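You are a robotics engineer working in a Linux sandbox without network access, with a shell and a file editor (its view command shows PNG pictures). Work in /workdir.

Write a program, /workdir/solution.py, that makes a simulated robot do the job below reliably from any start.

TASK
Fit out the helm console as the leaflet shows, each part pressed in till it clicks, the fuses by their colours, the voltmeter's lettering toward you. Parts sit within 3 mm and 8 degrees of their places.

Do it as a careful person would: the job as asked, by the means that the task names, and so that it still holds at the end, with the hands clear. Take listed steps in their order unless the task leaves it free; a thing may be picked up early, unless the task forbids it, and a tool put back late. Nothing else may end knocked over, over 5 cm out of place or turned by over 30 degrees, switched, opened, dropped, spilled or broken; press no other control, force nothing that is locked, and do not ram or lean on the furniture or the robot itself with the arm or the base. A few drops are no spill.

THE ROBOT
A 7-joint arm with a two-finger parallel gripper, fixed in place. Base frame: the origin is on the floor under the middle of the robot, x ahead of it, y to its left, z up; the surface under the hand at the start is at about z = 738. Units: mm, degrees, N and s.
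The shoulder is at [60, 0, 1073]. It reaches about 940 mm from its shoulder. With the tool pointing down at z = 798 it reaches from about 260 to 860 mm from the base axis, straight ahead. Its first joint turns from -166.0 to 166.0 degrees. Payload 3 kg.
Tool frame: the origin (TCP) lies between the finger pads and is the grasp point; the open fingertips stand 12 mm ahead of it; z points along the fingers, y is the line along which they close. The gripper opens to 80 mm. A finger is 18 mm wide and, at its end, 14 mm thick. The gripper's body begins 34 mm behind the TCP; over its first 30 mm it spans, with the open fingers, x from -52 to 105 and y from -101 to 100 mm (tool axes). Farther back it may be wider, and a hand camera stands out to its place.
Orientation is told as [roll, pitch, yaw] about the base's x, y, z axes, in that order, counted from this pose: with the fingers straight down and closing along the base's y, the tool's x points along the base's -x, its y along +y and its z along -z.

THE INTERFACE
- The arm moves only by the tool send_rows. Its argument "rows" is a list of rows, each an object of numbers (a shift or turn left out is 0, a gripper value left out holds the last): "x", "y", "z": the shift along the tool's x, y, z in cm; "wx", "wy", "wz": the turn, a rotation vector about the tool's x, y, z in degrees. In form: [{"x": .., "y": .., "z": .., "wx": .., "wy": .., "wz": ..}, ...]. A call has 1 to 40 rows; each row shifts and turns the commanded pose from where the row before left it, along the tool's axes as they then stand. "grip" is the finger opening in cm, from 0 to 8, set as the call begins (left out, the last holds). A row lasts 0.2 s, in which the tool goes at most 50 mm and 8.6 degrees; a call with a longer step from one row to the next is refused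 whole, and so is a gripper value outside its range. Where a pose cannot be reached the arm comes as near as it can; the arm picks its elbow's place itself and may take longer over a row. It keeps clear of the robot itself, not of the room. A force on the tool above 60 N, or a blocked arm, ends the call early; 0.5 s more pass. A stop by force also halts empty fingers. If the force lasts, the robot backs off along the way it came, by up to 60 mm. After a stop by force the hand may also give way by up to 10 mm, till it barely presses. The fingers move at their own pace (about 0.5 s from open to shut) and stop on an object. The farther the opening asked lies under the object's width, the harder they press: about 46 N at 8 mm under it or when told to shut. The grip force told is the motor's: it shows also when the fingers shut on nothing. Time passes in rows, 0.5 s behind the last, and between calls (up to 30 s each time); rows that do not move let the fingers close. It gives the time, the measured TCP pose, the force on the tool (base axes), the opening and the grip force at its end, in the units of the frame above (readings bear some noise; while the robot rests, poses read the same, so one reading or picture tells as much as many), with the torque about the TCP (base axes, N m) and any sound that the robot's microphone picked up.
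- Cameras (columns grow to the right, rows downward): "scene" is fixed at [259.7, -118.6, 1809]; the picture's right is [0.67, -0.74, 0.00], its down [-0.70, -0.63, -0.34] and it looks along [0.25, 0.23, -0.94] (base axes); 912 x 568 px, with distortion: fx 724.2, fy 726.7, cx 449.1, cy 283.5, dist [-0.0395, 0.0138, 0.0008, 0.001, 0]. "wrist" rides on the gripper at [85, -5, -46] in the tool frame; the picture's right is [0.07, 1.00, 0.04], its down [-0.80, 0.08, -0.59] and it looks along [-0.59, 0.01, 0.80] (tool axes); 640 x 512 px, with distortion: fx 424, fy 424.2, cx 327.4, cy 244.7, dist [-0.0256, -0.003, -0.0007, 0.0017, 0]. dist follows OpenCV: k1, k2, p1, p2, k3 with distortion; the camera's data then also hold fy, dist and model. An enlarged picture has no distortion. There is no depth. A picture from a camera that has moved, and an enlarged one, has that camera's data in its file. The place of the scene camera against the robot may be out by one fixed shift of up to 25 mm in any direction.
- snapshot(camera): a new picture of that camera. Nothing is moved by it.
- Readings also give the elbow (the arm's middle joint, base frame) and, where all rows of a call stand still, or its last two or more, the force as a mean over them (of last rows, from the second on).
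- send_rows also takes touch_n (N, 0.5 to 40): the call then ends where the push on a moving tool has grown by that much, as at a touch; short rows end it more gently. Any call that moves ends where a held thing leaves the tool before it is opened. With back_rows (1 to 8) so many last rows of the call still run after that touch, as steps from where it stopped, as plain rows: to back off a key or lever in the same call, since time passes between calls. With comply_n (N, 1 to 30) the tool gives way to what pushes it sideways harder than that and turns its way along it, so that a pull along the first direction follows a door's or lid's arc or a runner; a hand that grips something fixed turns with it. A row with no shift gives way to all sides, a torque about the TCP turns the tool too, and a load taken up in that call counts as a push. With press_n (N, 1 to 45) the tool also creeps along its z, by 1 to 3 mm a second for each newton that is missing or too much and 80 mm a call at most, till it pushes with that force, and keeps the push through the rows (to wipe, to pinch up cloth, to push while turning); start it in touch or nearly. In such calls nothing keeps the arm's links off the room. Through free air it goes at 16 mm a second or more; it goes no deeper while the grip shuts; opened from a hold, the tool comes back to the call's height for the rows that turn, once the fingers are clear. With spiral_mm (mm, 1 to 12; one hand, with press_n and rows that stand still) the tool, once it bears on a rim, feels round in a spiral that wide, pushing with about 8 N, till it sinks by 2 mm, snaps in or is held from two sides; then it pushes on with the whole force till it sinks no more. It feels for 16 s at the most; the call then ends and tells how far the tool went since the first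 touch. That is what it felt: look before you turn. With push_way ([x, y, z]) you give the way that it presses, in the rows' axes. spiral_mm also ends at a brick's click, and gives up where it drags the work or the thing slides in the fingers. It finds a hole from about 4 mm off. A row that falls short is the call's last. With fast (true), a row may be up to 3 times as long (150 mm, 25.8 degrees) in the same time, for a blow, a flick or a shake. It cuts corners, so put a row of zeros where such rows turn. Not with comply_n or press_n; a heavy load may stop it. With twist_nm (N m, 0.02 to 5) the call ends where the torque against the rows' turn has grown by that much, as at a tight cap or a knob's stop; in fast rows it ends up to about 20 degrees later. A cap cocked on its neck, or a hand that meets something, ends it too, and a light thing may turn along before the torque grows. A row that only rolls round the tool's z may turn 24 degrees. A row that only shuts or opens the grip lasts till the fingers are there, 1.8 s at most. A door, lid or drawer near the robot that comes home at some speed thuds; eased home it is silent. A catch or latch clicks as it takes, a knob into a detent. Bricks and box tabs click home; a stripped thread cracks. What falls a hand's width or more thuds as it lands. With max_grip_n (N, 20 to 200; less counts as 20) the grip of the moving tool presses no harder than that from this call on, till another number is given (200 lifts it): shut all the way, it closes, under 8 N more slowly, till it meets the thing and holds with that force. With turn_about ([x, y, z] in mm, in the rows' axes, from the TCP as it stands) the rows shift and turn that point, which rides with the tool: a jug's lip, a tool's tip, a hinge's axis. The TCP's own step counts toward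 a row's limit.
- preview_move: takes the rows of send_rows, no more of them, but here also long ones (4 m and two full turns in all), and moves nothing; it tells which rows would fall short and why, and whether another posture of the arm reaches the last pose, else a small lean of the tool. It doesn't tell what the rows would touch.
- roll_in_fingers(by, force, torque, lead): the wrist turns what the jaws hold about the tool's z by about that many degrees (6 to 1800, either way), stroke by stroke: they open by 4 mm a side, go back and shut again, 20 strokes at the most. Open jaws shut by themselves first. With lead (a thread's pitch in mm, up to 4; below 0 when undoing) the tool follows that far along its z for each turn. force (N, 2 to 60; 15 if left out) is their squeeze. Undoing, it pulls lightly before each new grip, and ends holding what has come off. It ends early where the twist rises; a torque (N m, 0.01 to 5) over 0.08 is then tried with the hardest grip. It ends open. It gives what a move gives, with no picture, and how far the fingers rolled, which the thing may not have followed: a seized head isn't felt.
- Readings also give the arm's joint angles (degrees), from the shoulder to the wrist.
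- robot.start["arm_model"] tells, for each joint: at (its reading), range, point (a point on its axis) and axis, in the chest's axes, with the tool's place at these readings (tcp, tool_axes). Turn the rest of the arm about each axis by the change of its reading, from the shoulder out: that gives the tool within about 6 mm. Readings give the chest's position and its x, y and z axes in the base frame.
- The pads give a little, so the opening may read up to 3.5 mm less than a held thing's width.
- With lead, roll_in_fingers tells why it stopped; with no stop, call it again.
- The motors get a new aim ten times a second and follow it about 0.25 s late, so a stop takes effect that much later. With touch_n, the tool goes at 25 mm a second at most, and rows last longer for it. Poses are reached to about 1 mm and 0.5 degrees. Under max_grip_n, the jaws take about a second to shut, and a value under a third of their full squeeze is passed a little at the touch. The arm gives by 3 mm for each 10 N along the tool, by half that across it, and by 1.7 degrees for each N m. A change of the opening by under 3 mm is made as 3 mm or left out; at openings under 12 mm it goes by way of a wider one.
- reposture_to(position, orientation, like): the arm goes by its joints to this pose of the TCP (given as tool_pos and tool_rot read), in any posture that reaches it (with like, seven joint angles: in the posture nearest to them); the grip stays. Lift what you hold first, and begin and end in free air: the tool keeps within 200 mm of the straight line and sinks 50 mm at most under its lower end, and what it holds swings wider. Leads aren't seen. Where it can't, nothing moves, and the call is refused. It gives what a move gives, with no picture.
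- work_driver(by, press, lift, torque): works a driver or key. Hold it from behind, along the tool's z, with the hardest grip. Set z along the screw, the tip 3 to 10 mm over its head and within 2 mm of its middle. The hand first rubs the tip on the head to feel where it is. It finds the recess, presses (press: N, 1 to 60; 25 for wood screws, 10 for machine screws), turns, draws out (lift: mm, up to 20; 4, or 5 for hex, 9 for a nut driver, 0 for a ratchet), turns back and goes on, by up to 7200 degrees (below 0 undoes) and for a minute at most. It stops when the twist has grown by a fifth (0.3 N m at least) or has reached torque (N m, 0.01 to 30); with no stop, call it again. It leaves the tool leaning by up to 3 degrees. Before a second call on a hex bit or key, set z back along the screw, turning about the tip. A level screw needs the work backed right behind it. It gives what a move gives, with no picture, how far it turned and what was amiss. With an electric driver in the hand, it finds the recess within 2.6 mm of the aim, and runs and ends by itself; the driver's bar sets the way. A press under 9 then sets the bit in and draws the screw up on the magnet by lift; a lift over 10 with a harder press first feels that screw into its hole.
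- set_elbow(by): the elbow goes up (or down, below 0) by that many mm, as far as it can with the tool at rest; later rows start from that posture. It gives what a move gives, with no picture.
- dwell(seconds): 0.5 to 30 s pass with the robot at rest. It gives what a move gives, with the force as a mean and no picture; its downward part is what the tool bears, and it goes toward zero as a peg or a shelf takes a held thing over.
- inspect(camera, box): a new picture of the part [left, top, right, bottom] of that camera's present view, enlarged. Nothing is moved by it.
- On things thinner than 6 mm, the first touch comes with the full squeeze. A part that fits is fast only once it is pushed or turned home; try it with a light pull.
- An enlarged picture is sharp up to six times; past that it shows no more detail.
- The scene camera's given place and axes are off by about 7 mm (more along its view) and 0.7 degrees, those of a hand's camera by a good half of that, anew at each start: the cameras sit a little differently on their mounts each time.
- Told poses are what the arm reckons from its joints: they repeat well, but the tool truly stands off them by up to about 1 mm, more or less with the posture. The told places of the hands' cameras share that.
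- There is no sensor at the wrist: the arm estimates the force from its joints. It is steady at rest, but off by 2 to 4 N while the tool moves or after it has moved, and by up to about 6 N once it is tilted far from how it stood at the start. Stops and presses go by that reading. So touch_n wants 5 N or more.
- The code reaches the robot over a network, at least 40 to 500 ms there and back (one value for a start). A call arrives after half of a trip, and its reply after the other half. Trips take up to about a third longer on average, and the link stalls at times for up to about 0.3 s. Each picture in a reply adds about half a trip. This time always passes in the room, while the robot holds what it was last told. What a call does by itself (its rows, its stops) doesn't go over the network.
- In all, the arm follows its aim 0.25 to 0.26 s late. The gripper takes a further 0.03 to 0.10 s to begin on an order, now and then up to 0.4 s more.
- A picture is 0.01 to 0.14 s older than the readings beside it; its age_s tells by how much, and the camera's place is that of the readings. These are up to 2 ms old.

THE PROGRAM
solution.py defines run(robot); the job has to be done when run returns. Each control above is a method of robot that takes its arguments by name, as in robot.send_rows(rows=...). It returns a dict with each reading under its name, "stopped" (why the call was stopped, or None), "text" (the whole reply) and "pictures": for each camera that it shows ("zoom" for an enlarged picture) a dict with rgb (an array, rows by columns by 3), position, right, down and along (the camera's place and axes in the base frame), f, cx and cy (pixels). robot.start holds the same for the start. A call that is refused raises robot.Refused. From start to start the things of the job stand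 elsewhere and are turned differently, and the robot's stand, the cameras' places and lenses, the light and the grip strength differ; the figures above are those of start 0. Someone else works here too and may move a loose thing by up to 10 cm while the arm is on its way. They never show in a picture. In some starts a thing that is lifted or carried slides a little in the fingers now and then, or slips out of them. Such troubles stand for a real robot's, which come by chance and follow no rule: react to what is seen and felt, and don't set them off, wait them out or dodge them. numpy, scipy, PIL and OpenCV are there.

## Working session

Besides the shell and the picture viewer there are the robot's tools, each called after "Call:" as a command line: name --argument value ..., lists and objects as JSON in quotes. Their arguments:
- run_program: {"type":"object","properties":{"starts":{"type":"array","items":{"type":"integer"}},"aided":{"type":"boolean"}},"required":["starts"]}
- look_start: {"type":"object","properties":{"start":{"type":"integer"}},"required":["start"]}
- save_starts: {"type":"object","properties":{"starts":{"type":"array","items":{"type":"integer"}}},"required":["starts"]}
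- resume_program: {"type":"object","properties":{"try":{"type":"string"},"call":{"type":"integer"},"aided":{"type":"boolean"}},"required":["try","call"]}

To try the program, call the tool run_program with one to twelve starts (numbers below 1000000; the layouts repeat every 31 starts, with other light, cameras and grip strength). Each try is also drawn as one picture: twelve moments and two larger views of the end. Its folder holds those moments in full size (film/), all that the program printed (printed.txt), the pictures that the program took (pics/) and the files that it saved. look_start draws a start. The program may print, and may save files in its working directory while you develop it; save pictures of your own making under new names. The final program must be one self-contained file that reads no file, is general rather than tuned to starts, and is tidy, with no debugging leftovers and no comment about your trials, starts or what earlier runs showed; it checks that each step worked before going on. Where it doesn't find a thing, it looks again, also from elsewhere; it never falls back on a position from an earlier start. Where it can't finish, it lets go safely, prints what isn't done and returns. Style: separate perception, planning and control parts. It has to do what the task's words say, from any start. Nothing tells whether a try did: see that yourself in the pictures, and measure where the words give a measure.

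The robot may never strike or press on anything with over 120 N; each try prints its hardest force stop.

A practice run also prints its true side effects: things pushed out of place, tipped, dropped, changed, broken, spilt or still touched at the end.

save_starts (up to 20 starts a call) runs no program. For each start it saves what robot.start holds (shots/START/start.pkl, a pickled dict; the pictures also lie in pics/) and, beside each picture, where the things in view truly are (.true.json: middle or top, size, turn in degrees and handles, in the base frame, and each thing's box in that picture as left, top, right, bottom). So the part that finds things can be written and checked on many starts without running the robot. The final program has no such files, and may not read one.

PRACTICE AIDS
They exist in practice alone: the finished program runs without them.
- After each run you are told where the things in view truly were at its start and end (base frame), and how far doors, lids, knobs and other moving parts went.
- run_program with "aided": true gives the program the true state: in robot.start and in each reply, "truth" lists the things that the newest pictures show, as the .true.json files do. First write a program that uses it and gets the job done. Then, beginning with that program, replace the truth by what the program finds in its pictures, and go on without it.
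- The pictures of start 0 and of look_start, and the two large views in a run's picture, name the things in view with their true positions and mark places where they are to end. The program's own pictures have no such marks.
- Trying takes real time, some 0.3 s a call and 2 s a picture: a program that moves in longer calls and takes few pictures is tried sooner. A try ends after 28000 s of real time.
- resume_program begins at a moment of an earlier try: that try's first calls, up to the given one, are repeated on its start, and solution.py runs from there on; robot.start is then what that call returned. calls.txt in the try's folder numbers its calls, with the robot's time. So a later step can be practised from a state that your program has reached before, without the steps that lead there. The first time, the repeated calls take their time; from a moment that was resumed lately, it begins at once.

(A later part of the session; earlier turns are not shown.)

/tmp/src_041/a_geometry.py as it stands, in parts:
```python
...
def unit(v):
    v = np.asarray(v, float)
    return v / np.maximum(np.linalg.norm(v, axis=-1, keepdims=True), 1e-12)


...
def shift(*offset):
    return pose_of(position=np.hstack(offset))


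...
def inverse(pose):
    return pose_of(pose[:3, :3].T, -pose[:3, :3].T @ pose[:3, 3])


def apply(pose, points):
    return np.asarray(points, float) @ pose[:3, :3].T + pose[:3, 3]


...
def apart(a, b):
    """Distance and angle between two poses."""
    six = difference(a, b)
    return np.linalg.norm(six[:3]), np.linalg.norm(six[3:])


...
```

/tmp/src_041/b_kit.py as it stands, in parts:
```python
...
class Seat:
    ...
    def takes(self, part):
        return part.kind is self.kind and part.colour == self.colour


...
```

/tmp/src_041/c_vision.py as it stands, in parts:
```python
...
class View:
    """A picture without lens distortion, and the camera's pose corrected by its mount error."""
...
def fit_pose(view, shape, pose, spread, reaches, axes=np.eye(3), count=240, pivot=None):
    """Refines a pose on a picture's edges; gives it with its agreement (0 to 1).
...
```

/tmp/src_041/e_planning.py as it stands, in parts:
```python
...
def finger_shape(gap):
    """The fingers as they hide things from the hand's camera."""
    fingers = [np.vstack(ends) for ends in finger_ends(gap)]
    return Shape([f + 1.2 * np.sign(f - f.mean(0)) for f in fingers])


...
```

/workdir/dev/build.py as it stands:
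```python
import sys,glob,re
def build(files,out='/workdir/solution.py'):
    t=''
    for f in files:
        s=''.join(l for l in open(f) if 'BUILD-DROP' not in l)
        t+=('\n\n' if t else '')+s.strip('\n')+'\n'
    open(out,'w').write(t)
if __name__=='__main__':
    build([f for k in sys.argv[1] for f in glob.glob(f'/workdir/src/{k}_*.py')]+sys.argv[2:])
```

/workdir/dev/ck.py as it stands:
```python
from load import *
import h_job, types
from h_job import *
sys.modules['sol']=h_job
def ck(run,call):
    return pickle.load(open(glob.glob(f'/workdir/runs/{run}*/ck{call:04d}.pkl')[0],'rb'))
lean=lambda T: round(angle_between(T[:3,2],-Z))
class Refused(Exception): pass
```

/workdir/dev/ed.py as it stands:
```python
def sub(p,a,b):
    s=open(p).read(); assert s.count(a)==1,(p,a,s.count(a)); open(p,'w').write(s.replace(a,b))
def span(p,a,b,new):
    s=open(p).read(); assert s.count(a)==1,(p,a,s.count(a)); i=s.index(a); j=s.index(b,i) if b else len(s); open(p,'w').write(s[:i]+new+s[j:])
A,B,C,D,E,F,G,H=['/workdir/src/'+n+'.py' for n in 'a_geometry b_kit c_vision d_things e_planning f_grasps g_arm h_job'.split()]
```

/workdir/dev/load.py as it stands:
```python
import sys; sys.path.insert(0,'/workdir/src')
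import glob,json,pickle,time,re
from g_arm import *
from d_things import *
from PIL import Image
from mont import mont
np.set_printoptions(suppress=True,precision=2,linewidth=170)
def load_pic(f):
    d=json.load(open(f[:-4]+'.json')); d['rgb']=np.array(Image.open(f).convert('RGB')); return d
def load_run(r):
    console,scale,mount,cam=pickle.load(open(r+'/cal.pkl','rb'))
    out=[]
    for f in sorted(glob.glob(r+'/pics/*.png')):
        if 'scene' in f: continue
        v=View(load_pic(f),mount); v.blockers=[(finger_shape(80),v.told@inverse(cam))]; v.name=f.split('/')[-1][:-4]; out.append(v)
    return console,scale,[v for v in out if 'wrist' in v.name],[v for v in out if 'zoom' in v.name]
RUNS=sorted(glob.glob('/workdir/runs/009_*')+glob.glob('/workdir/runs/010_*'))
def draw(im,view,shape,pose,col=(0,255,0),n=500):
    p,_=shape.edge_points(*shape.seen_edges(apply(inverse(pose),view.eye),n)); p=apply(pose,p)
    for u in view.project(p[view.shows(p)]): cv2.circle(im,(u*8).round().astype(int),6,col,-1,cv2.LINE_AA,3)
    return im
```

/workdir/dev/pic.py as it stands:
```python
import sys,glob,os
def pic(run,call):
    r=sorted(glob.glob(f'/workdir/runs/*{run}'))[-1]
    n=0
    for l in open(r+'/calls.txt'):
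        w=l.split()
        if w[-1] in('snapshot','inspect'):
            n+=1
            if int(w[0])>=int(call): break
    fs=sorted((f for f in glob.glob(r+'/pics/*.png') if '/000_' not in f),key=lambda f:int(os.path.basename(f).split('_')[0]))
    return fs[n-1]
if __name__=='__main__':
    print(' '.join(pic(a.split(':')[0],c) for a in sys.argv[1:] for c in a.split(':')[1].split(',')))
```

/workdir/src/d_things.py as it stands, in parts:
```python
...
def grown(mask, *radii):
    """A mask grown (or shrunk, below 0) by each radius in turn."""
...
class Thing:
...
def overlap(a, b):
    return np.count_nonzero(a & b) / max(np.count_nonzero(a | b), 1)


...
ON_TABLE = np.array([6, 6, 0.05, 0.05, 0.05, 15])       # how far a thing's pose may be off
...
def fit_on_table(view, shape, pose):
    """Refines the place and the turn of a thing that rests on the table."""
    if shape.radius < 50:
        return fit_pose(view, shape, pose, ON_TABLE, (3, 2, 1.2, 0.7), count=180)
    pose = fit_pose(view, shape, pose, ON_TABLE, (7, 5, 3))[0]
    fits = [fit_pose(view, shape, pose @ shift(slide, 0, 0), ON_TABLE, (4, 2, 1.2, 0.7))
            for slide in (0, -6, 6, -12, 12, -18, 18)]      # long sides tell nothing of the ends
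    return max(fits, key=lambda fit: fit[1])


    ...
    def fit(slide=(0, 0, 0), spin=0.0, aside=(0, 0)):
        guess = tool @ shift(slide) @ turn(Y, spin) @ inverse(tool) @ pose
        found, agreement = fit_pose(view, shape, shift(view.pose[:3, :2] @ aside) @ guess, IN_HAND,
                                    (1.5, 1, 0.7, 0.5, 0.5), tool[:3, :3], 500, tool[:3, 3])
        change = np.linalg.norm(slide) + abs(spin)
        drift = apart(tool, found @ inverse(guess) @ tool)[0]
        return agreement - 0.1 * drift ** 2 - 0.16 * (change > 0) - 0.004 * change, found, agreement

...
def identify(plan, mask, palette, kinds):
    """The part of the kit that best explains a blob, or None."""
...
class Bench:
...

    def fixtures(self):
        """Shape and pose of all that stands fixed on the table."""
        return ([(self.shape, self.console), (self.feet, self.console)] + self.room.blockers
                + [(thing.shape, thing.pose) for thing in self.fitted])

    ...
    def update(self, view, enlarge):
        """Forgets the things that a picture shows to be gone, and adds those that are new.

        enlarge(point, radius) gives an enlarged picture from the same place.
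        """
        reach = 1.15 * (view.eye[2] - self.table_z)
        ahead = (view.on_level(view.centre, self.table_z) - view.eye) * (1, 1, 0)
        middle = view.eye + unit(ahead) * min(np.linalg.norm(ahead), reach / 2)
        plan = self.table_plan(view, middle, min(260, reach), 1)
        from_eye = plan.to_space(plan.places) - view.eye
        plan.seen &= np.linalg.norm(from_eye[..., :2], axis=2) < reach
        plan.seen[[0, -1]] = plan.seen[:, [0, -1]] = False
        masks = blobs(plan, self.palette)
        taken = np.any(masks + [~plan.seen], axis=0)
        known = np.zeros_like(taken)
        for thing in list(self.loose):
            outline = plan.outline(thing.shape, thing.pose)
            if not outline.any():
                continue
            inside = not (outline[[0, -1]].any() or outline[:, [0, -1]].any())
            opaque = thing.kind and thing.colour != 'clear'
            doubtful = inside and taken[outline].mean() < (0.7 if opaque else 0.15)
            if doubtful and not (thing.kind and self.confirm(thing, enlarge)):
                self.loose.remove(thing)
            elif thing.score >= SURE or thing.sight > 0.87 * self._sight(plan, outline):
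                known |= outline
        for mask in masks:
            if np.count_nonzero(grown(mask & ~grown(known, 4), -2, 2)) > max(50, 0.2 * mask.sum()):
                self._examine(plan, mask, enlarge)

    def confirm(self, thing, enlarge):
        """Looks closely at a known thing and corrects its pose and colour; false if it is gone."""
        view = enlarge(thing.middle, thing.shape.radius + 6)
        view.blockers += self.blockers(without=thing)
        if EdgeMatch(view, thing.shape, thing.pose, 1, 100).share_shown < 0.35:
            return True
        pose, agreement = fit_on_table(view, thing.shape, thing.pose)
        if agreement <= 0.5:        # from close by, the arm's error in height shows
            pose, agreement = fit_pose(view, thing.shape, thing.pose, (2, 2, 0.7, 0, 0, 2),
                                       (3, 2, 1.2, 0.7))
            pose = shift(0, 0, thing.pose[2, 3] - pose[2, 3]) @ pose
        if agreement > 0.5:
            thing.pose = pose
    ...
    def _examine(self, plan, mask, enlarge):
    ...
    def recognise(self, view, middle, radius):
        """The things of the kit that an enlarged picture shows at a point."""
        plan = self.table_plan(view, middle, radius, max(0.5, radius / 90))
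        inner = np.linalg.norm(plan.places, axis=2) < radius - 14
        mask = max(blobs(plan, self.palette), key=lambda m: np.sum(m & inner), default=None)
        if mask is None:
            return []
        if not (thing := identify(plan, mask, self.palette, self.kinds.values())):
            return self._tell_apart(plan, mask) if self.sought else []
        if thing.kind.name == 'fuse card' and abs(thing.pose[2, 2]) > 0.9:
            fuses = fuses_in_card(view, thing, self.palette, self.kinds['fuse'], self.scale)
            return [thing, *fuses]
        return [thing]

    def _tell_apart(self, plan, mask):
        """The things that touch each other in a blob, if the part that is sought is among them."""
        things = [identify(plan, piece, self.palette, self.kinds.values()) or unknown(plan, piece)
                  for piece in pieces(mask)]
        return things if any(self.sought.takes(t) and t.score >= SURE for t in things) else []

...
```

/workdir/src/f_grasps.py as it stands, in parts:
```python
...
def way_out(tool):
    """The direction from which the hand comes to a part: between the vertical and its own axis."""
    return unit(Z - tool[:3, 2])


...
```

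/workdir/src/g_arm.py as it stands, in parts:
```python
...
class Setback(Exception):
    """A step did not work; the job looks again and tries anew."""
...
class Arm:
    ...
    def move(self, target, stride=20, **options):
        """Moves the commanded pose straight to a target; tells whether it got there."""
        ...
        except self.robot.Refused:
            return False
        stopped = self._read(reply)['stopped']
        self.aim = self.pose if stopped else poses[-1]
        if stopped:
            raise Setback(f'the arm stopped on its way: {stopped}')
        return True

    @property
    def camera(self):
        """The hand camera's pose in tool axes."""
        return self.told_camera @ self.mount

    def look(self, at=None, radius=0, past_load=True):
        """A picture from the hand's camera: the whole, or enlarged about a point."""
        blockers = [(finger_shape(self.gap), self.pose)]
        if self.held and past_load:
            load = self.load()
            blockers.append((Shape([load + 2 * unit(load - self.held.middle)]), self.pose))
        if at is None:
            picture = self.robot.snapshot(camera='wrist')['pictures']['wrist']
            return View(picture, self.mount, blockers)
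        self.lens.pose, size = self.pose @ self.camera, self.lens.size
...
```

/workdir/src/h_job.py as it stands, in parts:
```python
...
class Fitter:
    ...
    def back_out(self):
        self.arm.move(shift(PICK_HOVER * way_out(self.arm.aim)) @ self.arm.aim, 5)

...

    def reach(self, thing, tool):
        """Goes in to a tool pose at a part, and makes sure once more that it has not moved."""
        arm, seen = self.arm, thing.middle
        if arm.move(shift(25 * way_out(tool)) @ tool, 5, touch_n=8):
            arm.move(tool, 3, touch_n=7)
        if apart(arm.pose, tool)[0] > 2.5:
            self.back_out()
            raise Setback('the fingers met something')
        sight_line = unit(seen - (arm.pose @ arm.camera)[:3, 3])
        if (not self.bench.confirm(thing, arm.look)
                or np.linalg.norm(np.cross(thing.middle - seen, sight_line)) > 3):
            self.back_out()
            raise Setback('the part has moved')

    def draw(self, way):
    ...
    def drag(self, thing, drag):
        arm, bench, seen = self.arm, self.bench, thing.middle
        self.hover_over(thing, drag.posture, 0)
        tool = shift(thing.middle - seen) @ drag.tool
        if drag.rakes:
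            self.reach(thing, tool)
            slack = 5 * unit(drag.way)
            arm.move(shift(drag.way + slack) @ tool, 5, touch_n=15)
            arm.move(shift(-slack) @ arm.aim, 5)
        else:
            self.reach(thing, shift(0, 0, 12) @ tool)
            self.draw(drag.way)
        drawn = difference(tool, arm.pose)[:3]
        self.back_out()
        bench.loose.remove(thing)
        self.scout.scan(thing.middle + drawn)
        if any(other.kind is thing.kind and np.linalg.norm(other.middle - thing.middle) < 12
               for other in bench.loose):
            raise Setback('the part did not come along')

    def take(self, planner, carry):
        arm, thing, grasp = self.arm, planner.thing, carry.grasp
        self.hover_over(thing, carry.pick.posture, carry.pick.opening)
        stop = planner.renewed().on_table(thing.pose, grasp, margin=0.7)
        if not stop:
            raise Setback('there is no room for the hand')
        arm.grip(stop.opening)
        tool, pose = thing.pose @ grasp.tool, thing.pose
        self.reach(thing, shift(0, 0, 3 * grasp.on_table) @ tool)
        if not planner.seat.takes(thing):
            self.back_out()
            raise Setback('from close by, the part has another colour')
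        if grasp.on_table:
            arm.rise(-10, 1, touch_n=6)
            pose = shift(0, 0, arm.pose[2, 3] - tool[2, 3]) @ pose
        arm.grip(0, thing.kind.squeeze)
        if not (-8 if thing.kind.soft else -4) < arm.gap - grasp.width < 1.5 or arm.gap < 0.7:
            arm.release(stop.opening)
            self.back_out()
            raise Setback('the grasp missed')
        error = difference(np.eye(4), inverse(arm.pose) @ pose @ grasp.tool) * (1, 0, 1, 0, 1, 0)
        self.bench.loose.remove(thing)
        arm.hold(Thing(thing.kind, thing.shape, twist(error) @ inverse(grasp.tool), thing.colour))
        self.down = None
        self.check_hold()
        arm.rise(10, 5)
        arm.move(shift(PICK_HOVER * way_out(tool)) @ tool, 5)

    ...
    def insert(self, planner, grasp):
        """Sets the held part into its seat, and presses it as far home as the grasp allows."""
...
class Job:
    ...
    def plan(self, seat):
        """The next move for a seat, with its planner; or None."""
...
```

```bash
cd /workdir; for f in runs/0[34]*/log.txt; do grep -B2 -A8 "SETBACK the part has moved\|SETBACK the part is not as" $f | grep "CONFIRM\|SETBACK\|SCAN\|ADD" | cut -c1-70 | tr -s ' ' | tr '\n' '|' | sed "s#^#$(basename $(dirname $f)) #" | cut -c1-420 | grep . ; done
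```

```text
030_start181 [75] CONFIRM fuse False [0. 0. 0. 0. 0. 0.]|[76] SETBACK the part has moved|[76] SCAN [ 320.9 -111.6 -37.8] ()|[79] ADD green fuse [ 380.2 -181.7 -37.8] 1.76 [1. 0. 0.]|[83] CONFIRM fuse True [-0.2 -0. 0. 0. -0. -0.1]|[1135] CONFIRM rocker False [0. 0. 0. 0. 0. 0.]|[1135] SETBACK the part is not as it was seen|[1135] SCAN [-309. -128. -28.4] ()|[1138] ADD black rocker [-312.6 -127.8 -28.6] 1.79 [ 1. -0. 
030_start182 [538] CONFIRM cover False [0. 0. 0. 0. 0. 0.]|[539] SETBACK the part has moved|[539] SCAN [267.7 195.4 -24.5] ()|[542] ADD clear cover [267.3 195. -24.5] 1.68 [-0. 0. 1.]|[546] CONFIRM cover True [0. 0.3 0. 0. 0. 0.1]|[754] CONFIRM switch grip False [0. 0. 0. 0. 0. 0.]|[755] ADD red switch grip [-245.4 107.7 -22.4] 1.9 [-0. -0. 1.]|[755] SETBACK the part is not as it was seen|[755] SCAN [-236.8 107.1 -22
030_start185 [487] CONFIRM cover False [0. 0. 0. 0. 0. 0.]|[488] SETBACK the part has moved|[488] SCAN [314.1 131.6 -25.3] ()|[491] ADD clear cover [248. 72.4 -25.3] 1.78 [0. 0. 1.]|[495] CONFIRM cover True [ 0.1 -0.1 -0. -0. 0. 0. ]|
031_start187 [78] CONFIRM fuse False [0. 0. 0. 0. 0. 0.]|[79] SETBACK the part has moved|[79] SCAN [245.5 46.6 -39. ] ()|[82] ADD white fuse card [281.5 -15.7 -35.2] 1.99 [0. 0. 1.]|[83] ADD green fuse [332.9 45.6 -38.9] 1.83 [-1. 0. 0.]|
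031_start189 [463] CONFIRM cover False [0. 0. 0. 0. 0. 0.]|[463] SETBACK the part is not as it was seen|[463] SCAN [370.4 167.4 -25.6] ()|[466] ADD clear cover [371.8 74.3 -25.7] 1.93 [0. 0. 1.]|
031_start191 [363] CONFIRM cover False [0. 0. 0. 0. 0. 0.]|[363] SETBACK the part is not as it was seen|[363] SCAN [241.1 22.1 -24.4] ()|[365] SCAN [-542. -120. -37.4] (400, (-60, 60))|[368] SCAN [-542. 166. -37.4] (400, (-60, 60))|[370] SCAN [-249.3 166. -37.4] (400, (-60, 60))|
031_start192 [207] CONFIRM fuse False [0. 0. 0. 0. 0. 0.]|[208] SETBACK the part has moved|[208] SCAN [312.1 -90.4 -40.9] ()|[211] ADD yellow fuse [ 224.3 -122.9 -40.8] 1.79 [1. 0. 0.]|[215] CONFIRM fuse True [-0.5 -0.2 0. -0. 0. 0.1]|[637] ADD clear cover [-360.1 50.7 -27.9] 1.43 [-0. -0. 1.]|[637] SETBACK the part is not as it was seen|[637] SCAN [-302.6 51.9 -30.2] ()|[640] ADD black rocker [-302.7 51.8 -30.2] 1.7
031_start193 [538] CONFIRM cover False [0. 0. 0. 0. 0. 0.]|[539] SETBACK the part has moved|[539] SCAN [280. 209.1 -25.6] ()|[542] ADD clear cover [279.6 209.4 -25.6] 1.55 [0. 0. 1.]|[546] CONFIRM cover True [ 0.4 -0.8 0. -0. 0. 0.1]|
031_start195 [731] CONFIRM switch grip False [0. 0. 0. 0. 0. 0.]|[732] SETBACK the part has moved|[732] SCAN [-263.4 237. -27.6] ()|[735] ADD red switch grip [-263.6 237. -27.6] 1.9 [0.7 0. 0.7]|[739] CONFIRM switch grip True [ 0.4 0.4 0. -0. -0. 0. ]|
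031_start197 [463] CONFIRM relay False [0. 0. 0. 0. 0. 0.]|[463] SETBACK the part is not as it was seen|[463] SCAN [-254.2 -168.9 -26.3] ()|[466] ADD black relay [-244.5 -164.3 -26.2] 1.9 [ 1. 0. -0.]|[470] CONFIRM relay True [-0. 0.1 0. 0. -0. -0. ]|[742] CONFIRM rocker False [0. 0. 0. 0. 0. 0.]|[742] SETBACK the part is not as it was seen|[742] SCAN [ 246. -130. -20.2] ()|[745] ADD black rocker [ 250.9 -132.9 -20. 
037_start187 [608] CONFIRM relay False [0. 0. 0. 0. 0. 0.]|[609] SETBACK the part has moved|[609] SCAN [-236. 135.2 -23.4] ()|[612] ADD black relay [-234.1 140.5 -23.3] 1.69 [ 0. 0. -1.]|
037_start198 [76] CONFIRM fuse False [0. 0. 0. 0. 0. 0.]|[77] SETBACK the part has moved|[77] SCAN [235.8 91.2 -38.9] ()|[80] ADD green fuse [177.3 148.9 -38.9] 1.87 [-1. -0. 0.]|[84] CONFIRM fuse True [-0.2 -0.4 -0. -0. 0. 0.2]|
038_start203 [491] CONFIRM relay False [0. 0. 0. 0. 0. 0.]|[492] SETBACK the part has moved|[492] SCAN [-323.3 240.1 -25.5] ()|[495] ADD black relay [-324.9 239.6 -25.5] 1.77 [ 1. 0. -0.]|[499] CONFIRM relay True [-0.8 0.4 0. -0. -0. 0.1]|[540] CONFIRM relay False [0. 0. 0. 0. 0. 0.]|[540] SETBACK the part is not as it was seen|[540] SCAN [ 10.9 170.5 -22. ] ()|[543] ADD black relay [ 7.4 170.5 -25.8] 1.44 [ 1. 0. -0
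038_start205 [501] CONFIRM relay False [0. 0. 0. 0. 0. 0.]|[502] SETBACK the part has moved|[502] SCAN [-188.7 -155.4 -27.7] ()|[505] ADD black relay [-188.8 -155.2 -27.7] 1.79 [ 1. 0. -0.]|[509] CONFIRM relay True [ 1.1 -0.8 0. -0. -0. -0.2]|
038_start208 [635] CONFIRM switch grip False [0. 0. 0. 0. 0. 0.]|[636] SETBACK the part has moved|[636] SCAN [-376.5 177.2 -24.9] ()|[639] ADD red switch grip [-427. 228.9 -26.7] 1.89 [ 0.7 -0. 0.7]|[643] CONFIRM rocker True [-2.9 -0.8 -0. 0. 0. -0.4]|[692] CONFIRM rocker False [0. 0. 0. 0. 0. 0.]|[693] SETBACK the part has moved|[693] SCAN [-338.5 235. -29.2] ()|[696] ADD black rocker [-339.6 238. -29.2] 1.75 [1. 0.
038_start209 [758] ADD clear cover [-280.2 -154.4 -25.7] 1.45 [-0. -0. 1.]|[758] SETBACK the part is not as it was seen|[758] SCAN [-236. -153. -28.1] ()|[761] ADD black rocker [-236.3 -152.4 -27.8] 1.74 [ 1. -0. 0.1]|
038_start211 [78] CONFIRM fuse False [0. 0. 0. 0. 0. 0.]|[79] ADD green fuse [ 397.4 -195.9 -39.4] 1.86 [1. 0. 0.]|[79] SETBACK the part is not as it was seen|[79] SCAN [ 379. -131.9 -39.5] ()|[591] ADD black relay [ -2.5 141.4 -27.7] 1.74 [ 1. -0. -0.]|[591] SETBACK the part is not as it was seen|[591] SCAN [ -2.7 141.7 -27.7] ()|[597] CONFIRM relay True [-0. -0.1 -0. -0. -0. -0. ]|
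041_start214 [765] CONFIRM switch grip False [0. 0. 0. 0. 0. 0.]|[766] ADD red switch grip [-207. -222.3 -24.3] 1.8 [0.7 0. 0.7]|[766] SETBACK the part is not as it was seen|[766] SCAN [-132.4 -164.8 -22.7] ()|[772] CONFIRM switch grip True [ 0.7 -0. 0. -0. -0. -0.2]|
041_start223 [665] CONFIRM switch grip False [0. 0. 0. 0. 0. 0.]|[666] ADD red switch grip [ 123.5 -190. -25.8] 1.45 [ 0. -0. 1.]|[666] SETBACK the part is not as it was seen|[666] SCAN [ 174.4 -147.6 -25.8] ()|[672] ADD red switch grip [ 123.4 -189.8 -25.8] 1.85 [-0. -0. 1.]|[673] CONFIRM switch grip True [ 0.1 0.3 0. -0. -0. 0.3]|
042_start229 [304] CONFIRM fuse False [0. 0. 0. 0. 0. 0.]|[305] SETBACK the part has moved|[305] SCAN [ 78.7 -185.9 -38.6] ()|[308] ADD blue fuse [ 33.6 -154.9 -38.6] 1.81 [-1. 0. 0.]|[312] CONFIRM fuse True [-0.1 -0.5 0. -0. 0. 0.1]|
042_start231 [287] CONFIRM fuse False [0. 0. 0. 0. 0. 0.]|[288] SETBACK the part has moved|[288] SCAN [238.7 65.7 -39.5] ()|[291] ADD blue fuse [326.8 44.3 -39.5] 1.72 [1. 0. 0.]|[295] CONFIRM fuse True [ 0.6 0.2 0. 0. -0. 0.1]|
042_start234 [202] CONFIRM fuse False [0. 0. 0. 0. 0. 0.]|[202] SETBACK the part is not as it was seen|[202] SCAN [ 171.4 -121.3 -37.1] ()|[205] ADD red fuse [ 100.5 -175.3 -37. ] 1.78 [ 1. -0. 0.]|
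042_start235 [154] CONFIRM fuse False [0. 0. 0. 0. 0. 0.]|[155] ADD red fuse [ 230.5 -110.8 -36.6] 1.81 [-1. 0. 0.]|[155] SETBACK the part is not as it was seen|[155] SCAN [271.1 -54.3 -36.6] ()|[158] ADD red fuse [ 176. -150.5 -36.5] 1.8 [-1. 0. 0.]|[436] CONFIRM cover False [0. 0. 0. 0. 0. 0.]|[437] SETBACK the part has moved|[437] SCAN [169.3 148. -25.3] ()|[439] ADD None None [304.1 235.1 -26.4] 0.0 [25.9 10.4 49
```

```bash
cd /workdir/dev; python3 - <<'EOF'
from ed import *
sub(H,'''    def reach(self, thing, tool):
        """Goes in to a tool pose at a part, and makes sure once more that it has not moved."""
        arm, seen = self.arm, thing.middle
        if arm.move(shift(25 * way_out(tool)) @ tool, 5, touch_n=8):
            arm.move(tool, 3, touch_n=7)
        if apart(arm.pose, tool)[0] > 2.5:
            self.back_out()
            raise Setback('the fingers met something')
        sight_line = unit(seen - (arm.pose @ arm.camera)[:3, 3])
        if (not self.bench.confirm(thing, arm.look)
                or np.linalg.norm(np.cross(thing.middle - seen, sight_line)) > 3):
            self.back_out()
            raise Setback('the part has moved')
''','''    def reach(self, tool):
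        """Feels its way in to a tool pose at a part."""
        if self.arm.move(shift(25 * way_out(tool)) @ tool, 5, touch_n=8):
            self.arm.move(tool, 3, touch_n=7)
        if apart(self.arm.pose, tool)[0] > 2.5:
            self.back_out()
            raise Setback('the fingers met something')

    def check_close_by(self, thing, seat):
        """Makes sure that the part between the open fingers is still there and suits its seat."""
        seen = thing.middle
        sight_line = unit(seen - (self.arm.pose @ self.arm.camera)[:3, 3])
        if not (self.bench.confirm(thing, self.arm.look) and seat.takes(thing)
                and np.linalg.norm(np.cross(thing.middle - seen, sight_line)) < 3):
            self.back_out()
            raise Setback('from close by, the part is not as it was seen')
''')
sub(H,'''            self.reach(thing, tool)
            slack''','''            self.reach(tool)
            slack''')
sub(H,'''            self.reach(thing, shift(0, 0, 12) @ tool)''','''            self.reach(shift(0, 0, 12) @ tool)''')
sub(H,'''        self.reach(thing, shift(0, 0, 3 * grasp.on_table) @ tool)
        if not planner.seat.takes(thing):
            self.back_out()
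            raise Setback('from close by, the part has another colour')
''','''        self.reach(shift(0, 0, 3 * grasp.on_table) @ tool)
        self.check_close_by(thing, planner.seat)
''')
sub(D,'''    fits = [fit_pose(view, shape, pose @ shift(slide, 0, 0), ON_TABLE, (4, 2, 1.2, 0.7))
            for slide in (0, -6, 6, -12, 12, -18, 18)]      # long sides tell nothing of the ends
    return max(fits, key=lambda fit: fit[1])
''','''    fits = {slide: fit_pose(view, shape, pose @ shift(slide, 0, 0), ON_TABLE, (4, 2, 1.2, 0.7))
            for slide in range(-18, 19, 6)}         # long sides tell nothing of the ends
    return fits[max(fits, key=lambda slide: fits[slide][1] - 0.02 * (slide != 0))]
''')
sub(D,'''            if np.count_nonzero(grown(mask & ~grown(known, 4), -2, 2)) > max(50, 0.2 * mask.sum()):
                self._examine(plan, mask, enlarge)
''','''            if np.count_nonzero(grown(mask & ~grown(known, 4), -2, 2)) > max(50, 0.2 * mask.sum()):
                self._examine(plan, mask, enlarge)
        self._drop_doubles(plan, taken)

    def _drop_doubles(self, plan, taken):
        """Forgets the unknown things that turn out to be glimpses of the kit's parts."""
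        outlines = {thing: plan.outline(thing.shape, thing.pose) for thing in self.loose}
        kit = np.zeros_like(taken)
        for thing, outline in outlines.items():
            kit |= outline & bool(thing.kind)
        other = taken & ~grown(kit, 4)
        self.loose = [thing for thing, outline in outlines.items()
                      if thing.kind or overlap(outline, outline & kit) < 0.3
                      or overlap(outline, outline & other) > 0.15]
''')
sub(D,'''identify(plan, mask, self.palette, self.kinds.values())''','''identify(plan, mask, self.palette, self.lying_about)''')
sub(D,'''identify(plan, piece, self.palette, self.kinds.values())''','''identify(plan, piece, self.palette, self.lying_about)''')
sub(D,'''    def fixtures(self):''','''    @property
    def lying_about(self):
        """The kinds of thing that may still lie on the table."""
        return [kind for kind in self.kinds.values()
                if not kind.holds or any(s.kind is kind and not s.part for s in self.seats)]

    def fixtures(self):''')
EOF
cd /workdir; awk 'length>100' src/*.py; grep -n "reach\|wrap\|Fitter" dev/trace.py dev/x*.py | head -20; cat > /tmp/t4.py <<'EOF'
import sys; sys.path.insert(0,'/workdir/dev')
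from ck import *
from pic import pic
for c in (511,515,517,482):
    job,=ck('042_start235',538)
    b=job.bench
    f=pic('042_start235',c); 
    v=View(load_pic(f),job.arm.mount); v.blockers=[(finger_shape(0),v.told@inverse(job.arm.told_camera))]
    b._examine=lambda *a: None
    b.confirm=lambda *a: True
    before=list(b.loose)
    o=b._drop_doubles
    def dd(plan,taken):
        outlines = {thing: plan.outline(thing.shape, thing.pose) for thing in b.loose}
        kit=np.any([o_ for t,o_ in outlines.items() if t.kind],0); other = taken & ~grown(kit, 4)
        for t,ol in outlines.items():
            if not t.kind and ol.any(): print('  ',apply(inverse(b.console),t.middle),overlap(ol,ol&kit),overlap(ol,ol&other))
        o(plan,taken)
    b._drop_doubles=dd
    b.update(v,None)
    print(f,[apply(inverse(b.console),t.middle) for t in before if t not in b.loose])
EOF
python3 /tmp/t4.py
```

```text
dev/trace.py:20:def _wrap(owner, name, after=None, before=None):
dev/trace.py:40:_wrap(PartPlanner, 'plan', _plan)
dev/trace.py:45:_wrap(globals(), 'fit_in_hand', _inhand)
dev/trace.py:46:_wrap(Fitter, 'sight_console', lambda r, f: log('CONSOLE', apply(r, f.arm.pose[:3, 3]) - f.arm.pose[:3, 3]))
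dev/trace.py:47:_wrap(Bench, 'confirm', lambda r, b, t, e: log('CONFIRM', t.kind.name, r, difference(_STATE['p'], t.pose)), lambda b, t, e: _STATE.update(p=t.pose))
dev/trace.py:48:_wrap(Bench, 'add', lambda r, b, t: log('ADD', t.colour, t.kind and t.kind.name, apply(inverse(b.console), t.middle), round(t.score, 2), t.shape.high * 2 if not t.kind else t.pose[2, :3]))
dev/trace.py:50:    _wrap(Fitter, _n, lambda r, *a, n=_n: log('END', n, r), lambda *a, n=_n: log('BEGIN', n))
dev/trace.py:51:_wrap(Fitter, 'line_up', lambda r, f, p, g: log('HOME', r[1][:3, 3], p.seat, 'lean', _lean(r[1]), 'proud', round(float(r[0].proud), 1), 'entry', round(p.kind.entry, 1)))
dev/trace.py:52:_wrap(PartPlanner, 'to_press', lambda r, p, *j: r and log('HOME', r.pose[:3, 3], p.seat, 'press'))
dev/trace.py:53:_wrap(Fitter, 'tap', lambda r, f, h, p: log('TAP', f.arm.held.kind.name, h[:3, 3], 'below rim %.1f' % (f.arm.held.kind.entry - r)))
dev/trace.py:54:_wrap(globals(), 'calibrate', lambda r, v, *a: log('CALIB', len(v), r[0][:3, 3], round(r[1], 4), difference(np.eye(4), r[2]).round(2).tolist(), round(r[3], 2)))
dev/trace.py:58:_wrap(Bench, 'stray', _stray)
dev/trace.py:59:_wrap(PartPlanner, 'off_console', lambda r, p: log('PLUCK', r and (round(r.grasp.width), r.grasp.tool[2, 3] - 12, round(r.grasp.cost, 1), round(r.pick.cost, 1)), _STATE['dt']))
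dev/trace.py:60:_wrap(Job, 'fill', lambda r, j, s: log('SEAT', s, s.done))
dev/trace.py:61:_wrap(Scout, 'scan', None, lambda s, p, *a: log('SCAN', apply(inverse(s.bench.console), p), a))
dev/trace.py:62:_wrap(Setback, '__init__', lambda r, s, *a: log('SETBACK', *a))
dev/trace.py:76:_wrap(Job, 'attempt', None, lambda job, *a: (_STATE.update(job=job), checkpoint(job)))
   [304.08 235.06 -26.4 ] 0.0 1.0
   [166.99 123.69 -16.33] 0.8191066603083771 0.004132888253059927
/workdir/runs/042_start235/pics/564_wrist.png [array([166.99, 123.69, -16.33])]
   [304.08 235.06 -26.4 ] 0.0 1.0
   [166.99 123.69 -16.33] 0.739469250210615 0.018112889637742206
/workdir/runs/042_start235/pics/567_wrist.png [array([166.99, 123.69, -16.33])]
   [304.08 235.06 -26.4 ] 0.0 1.0
   [166.99 123.69 -16.33] 0.6619867549668874 0.009271523178807948
/workdir/runs/042_start235/pics/569_wrist.png [array([166.99, 123.69, -16.33])]
   [304.08 235.06 -26.4 ] 0.0 0.9486099410278012
   [166.99 123.69 -16.33] 0.6861423220973782 0.031210986267166042
/workdir/runs/042_start235/pics/533_wrist.png [array([166.99, 123.69, -16.33])]
```

```bash
cd /workdir; cp -r src /tmp/src_044; python3 dev/build.py abcdefgh dev/trace.py; df -h /workdir | tail -1
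```

```text
/dev/vda        252G   16G   66G  20% /
```

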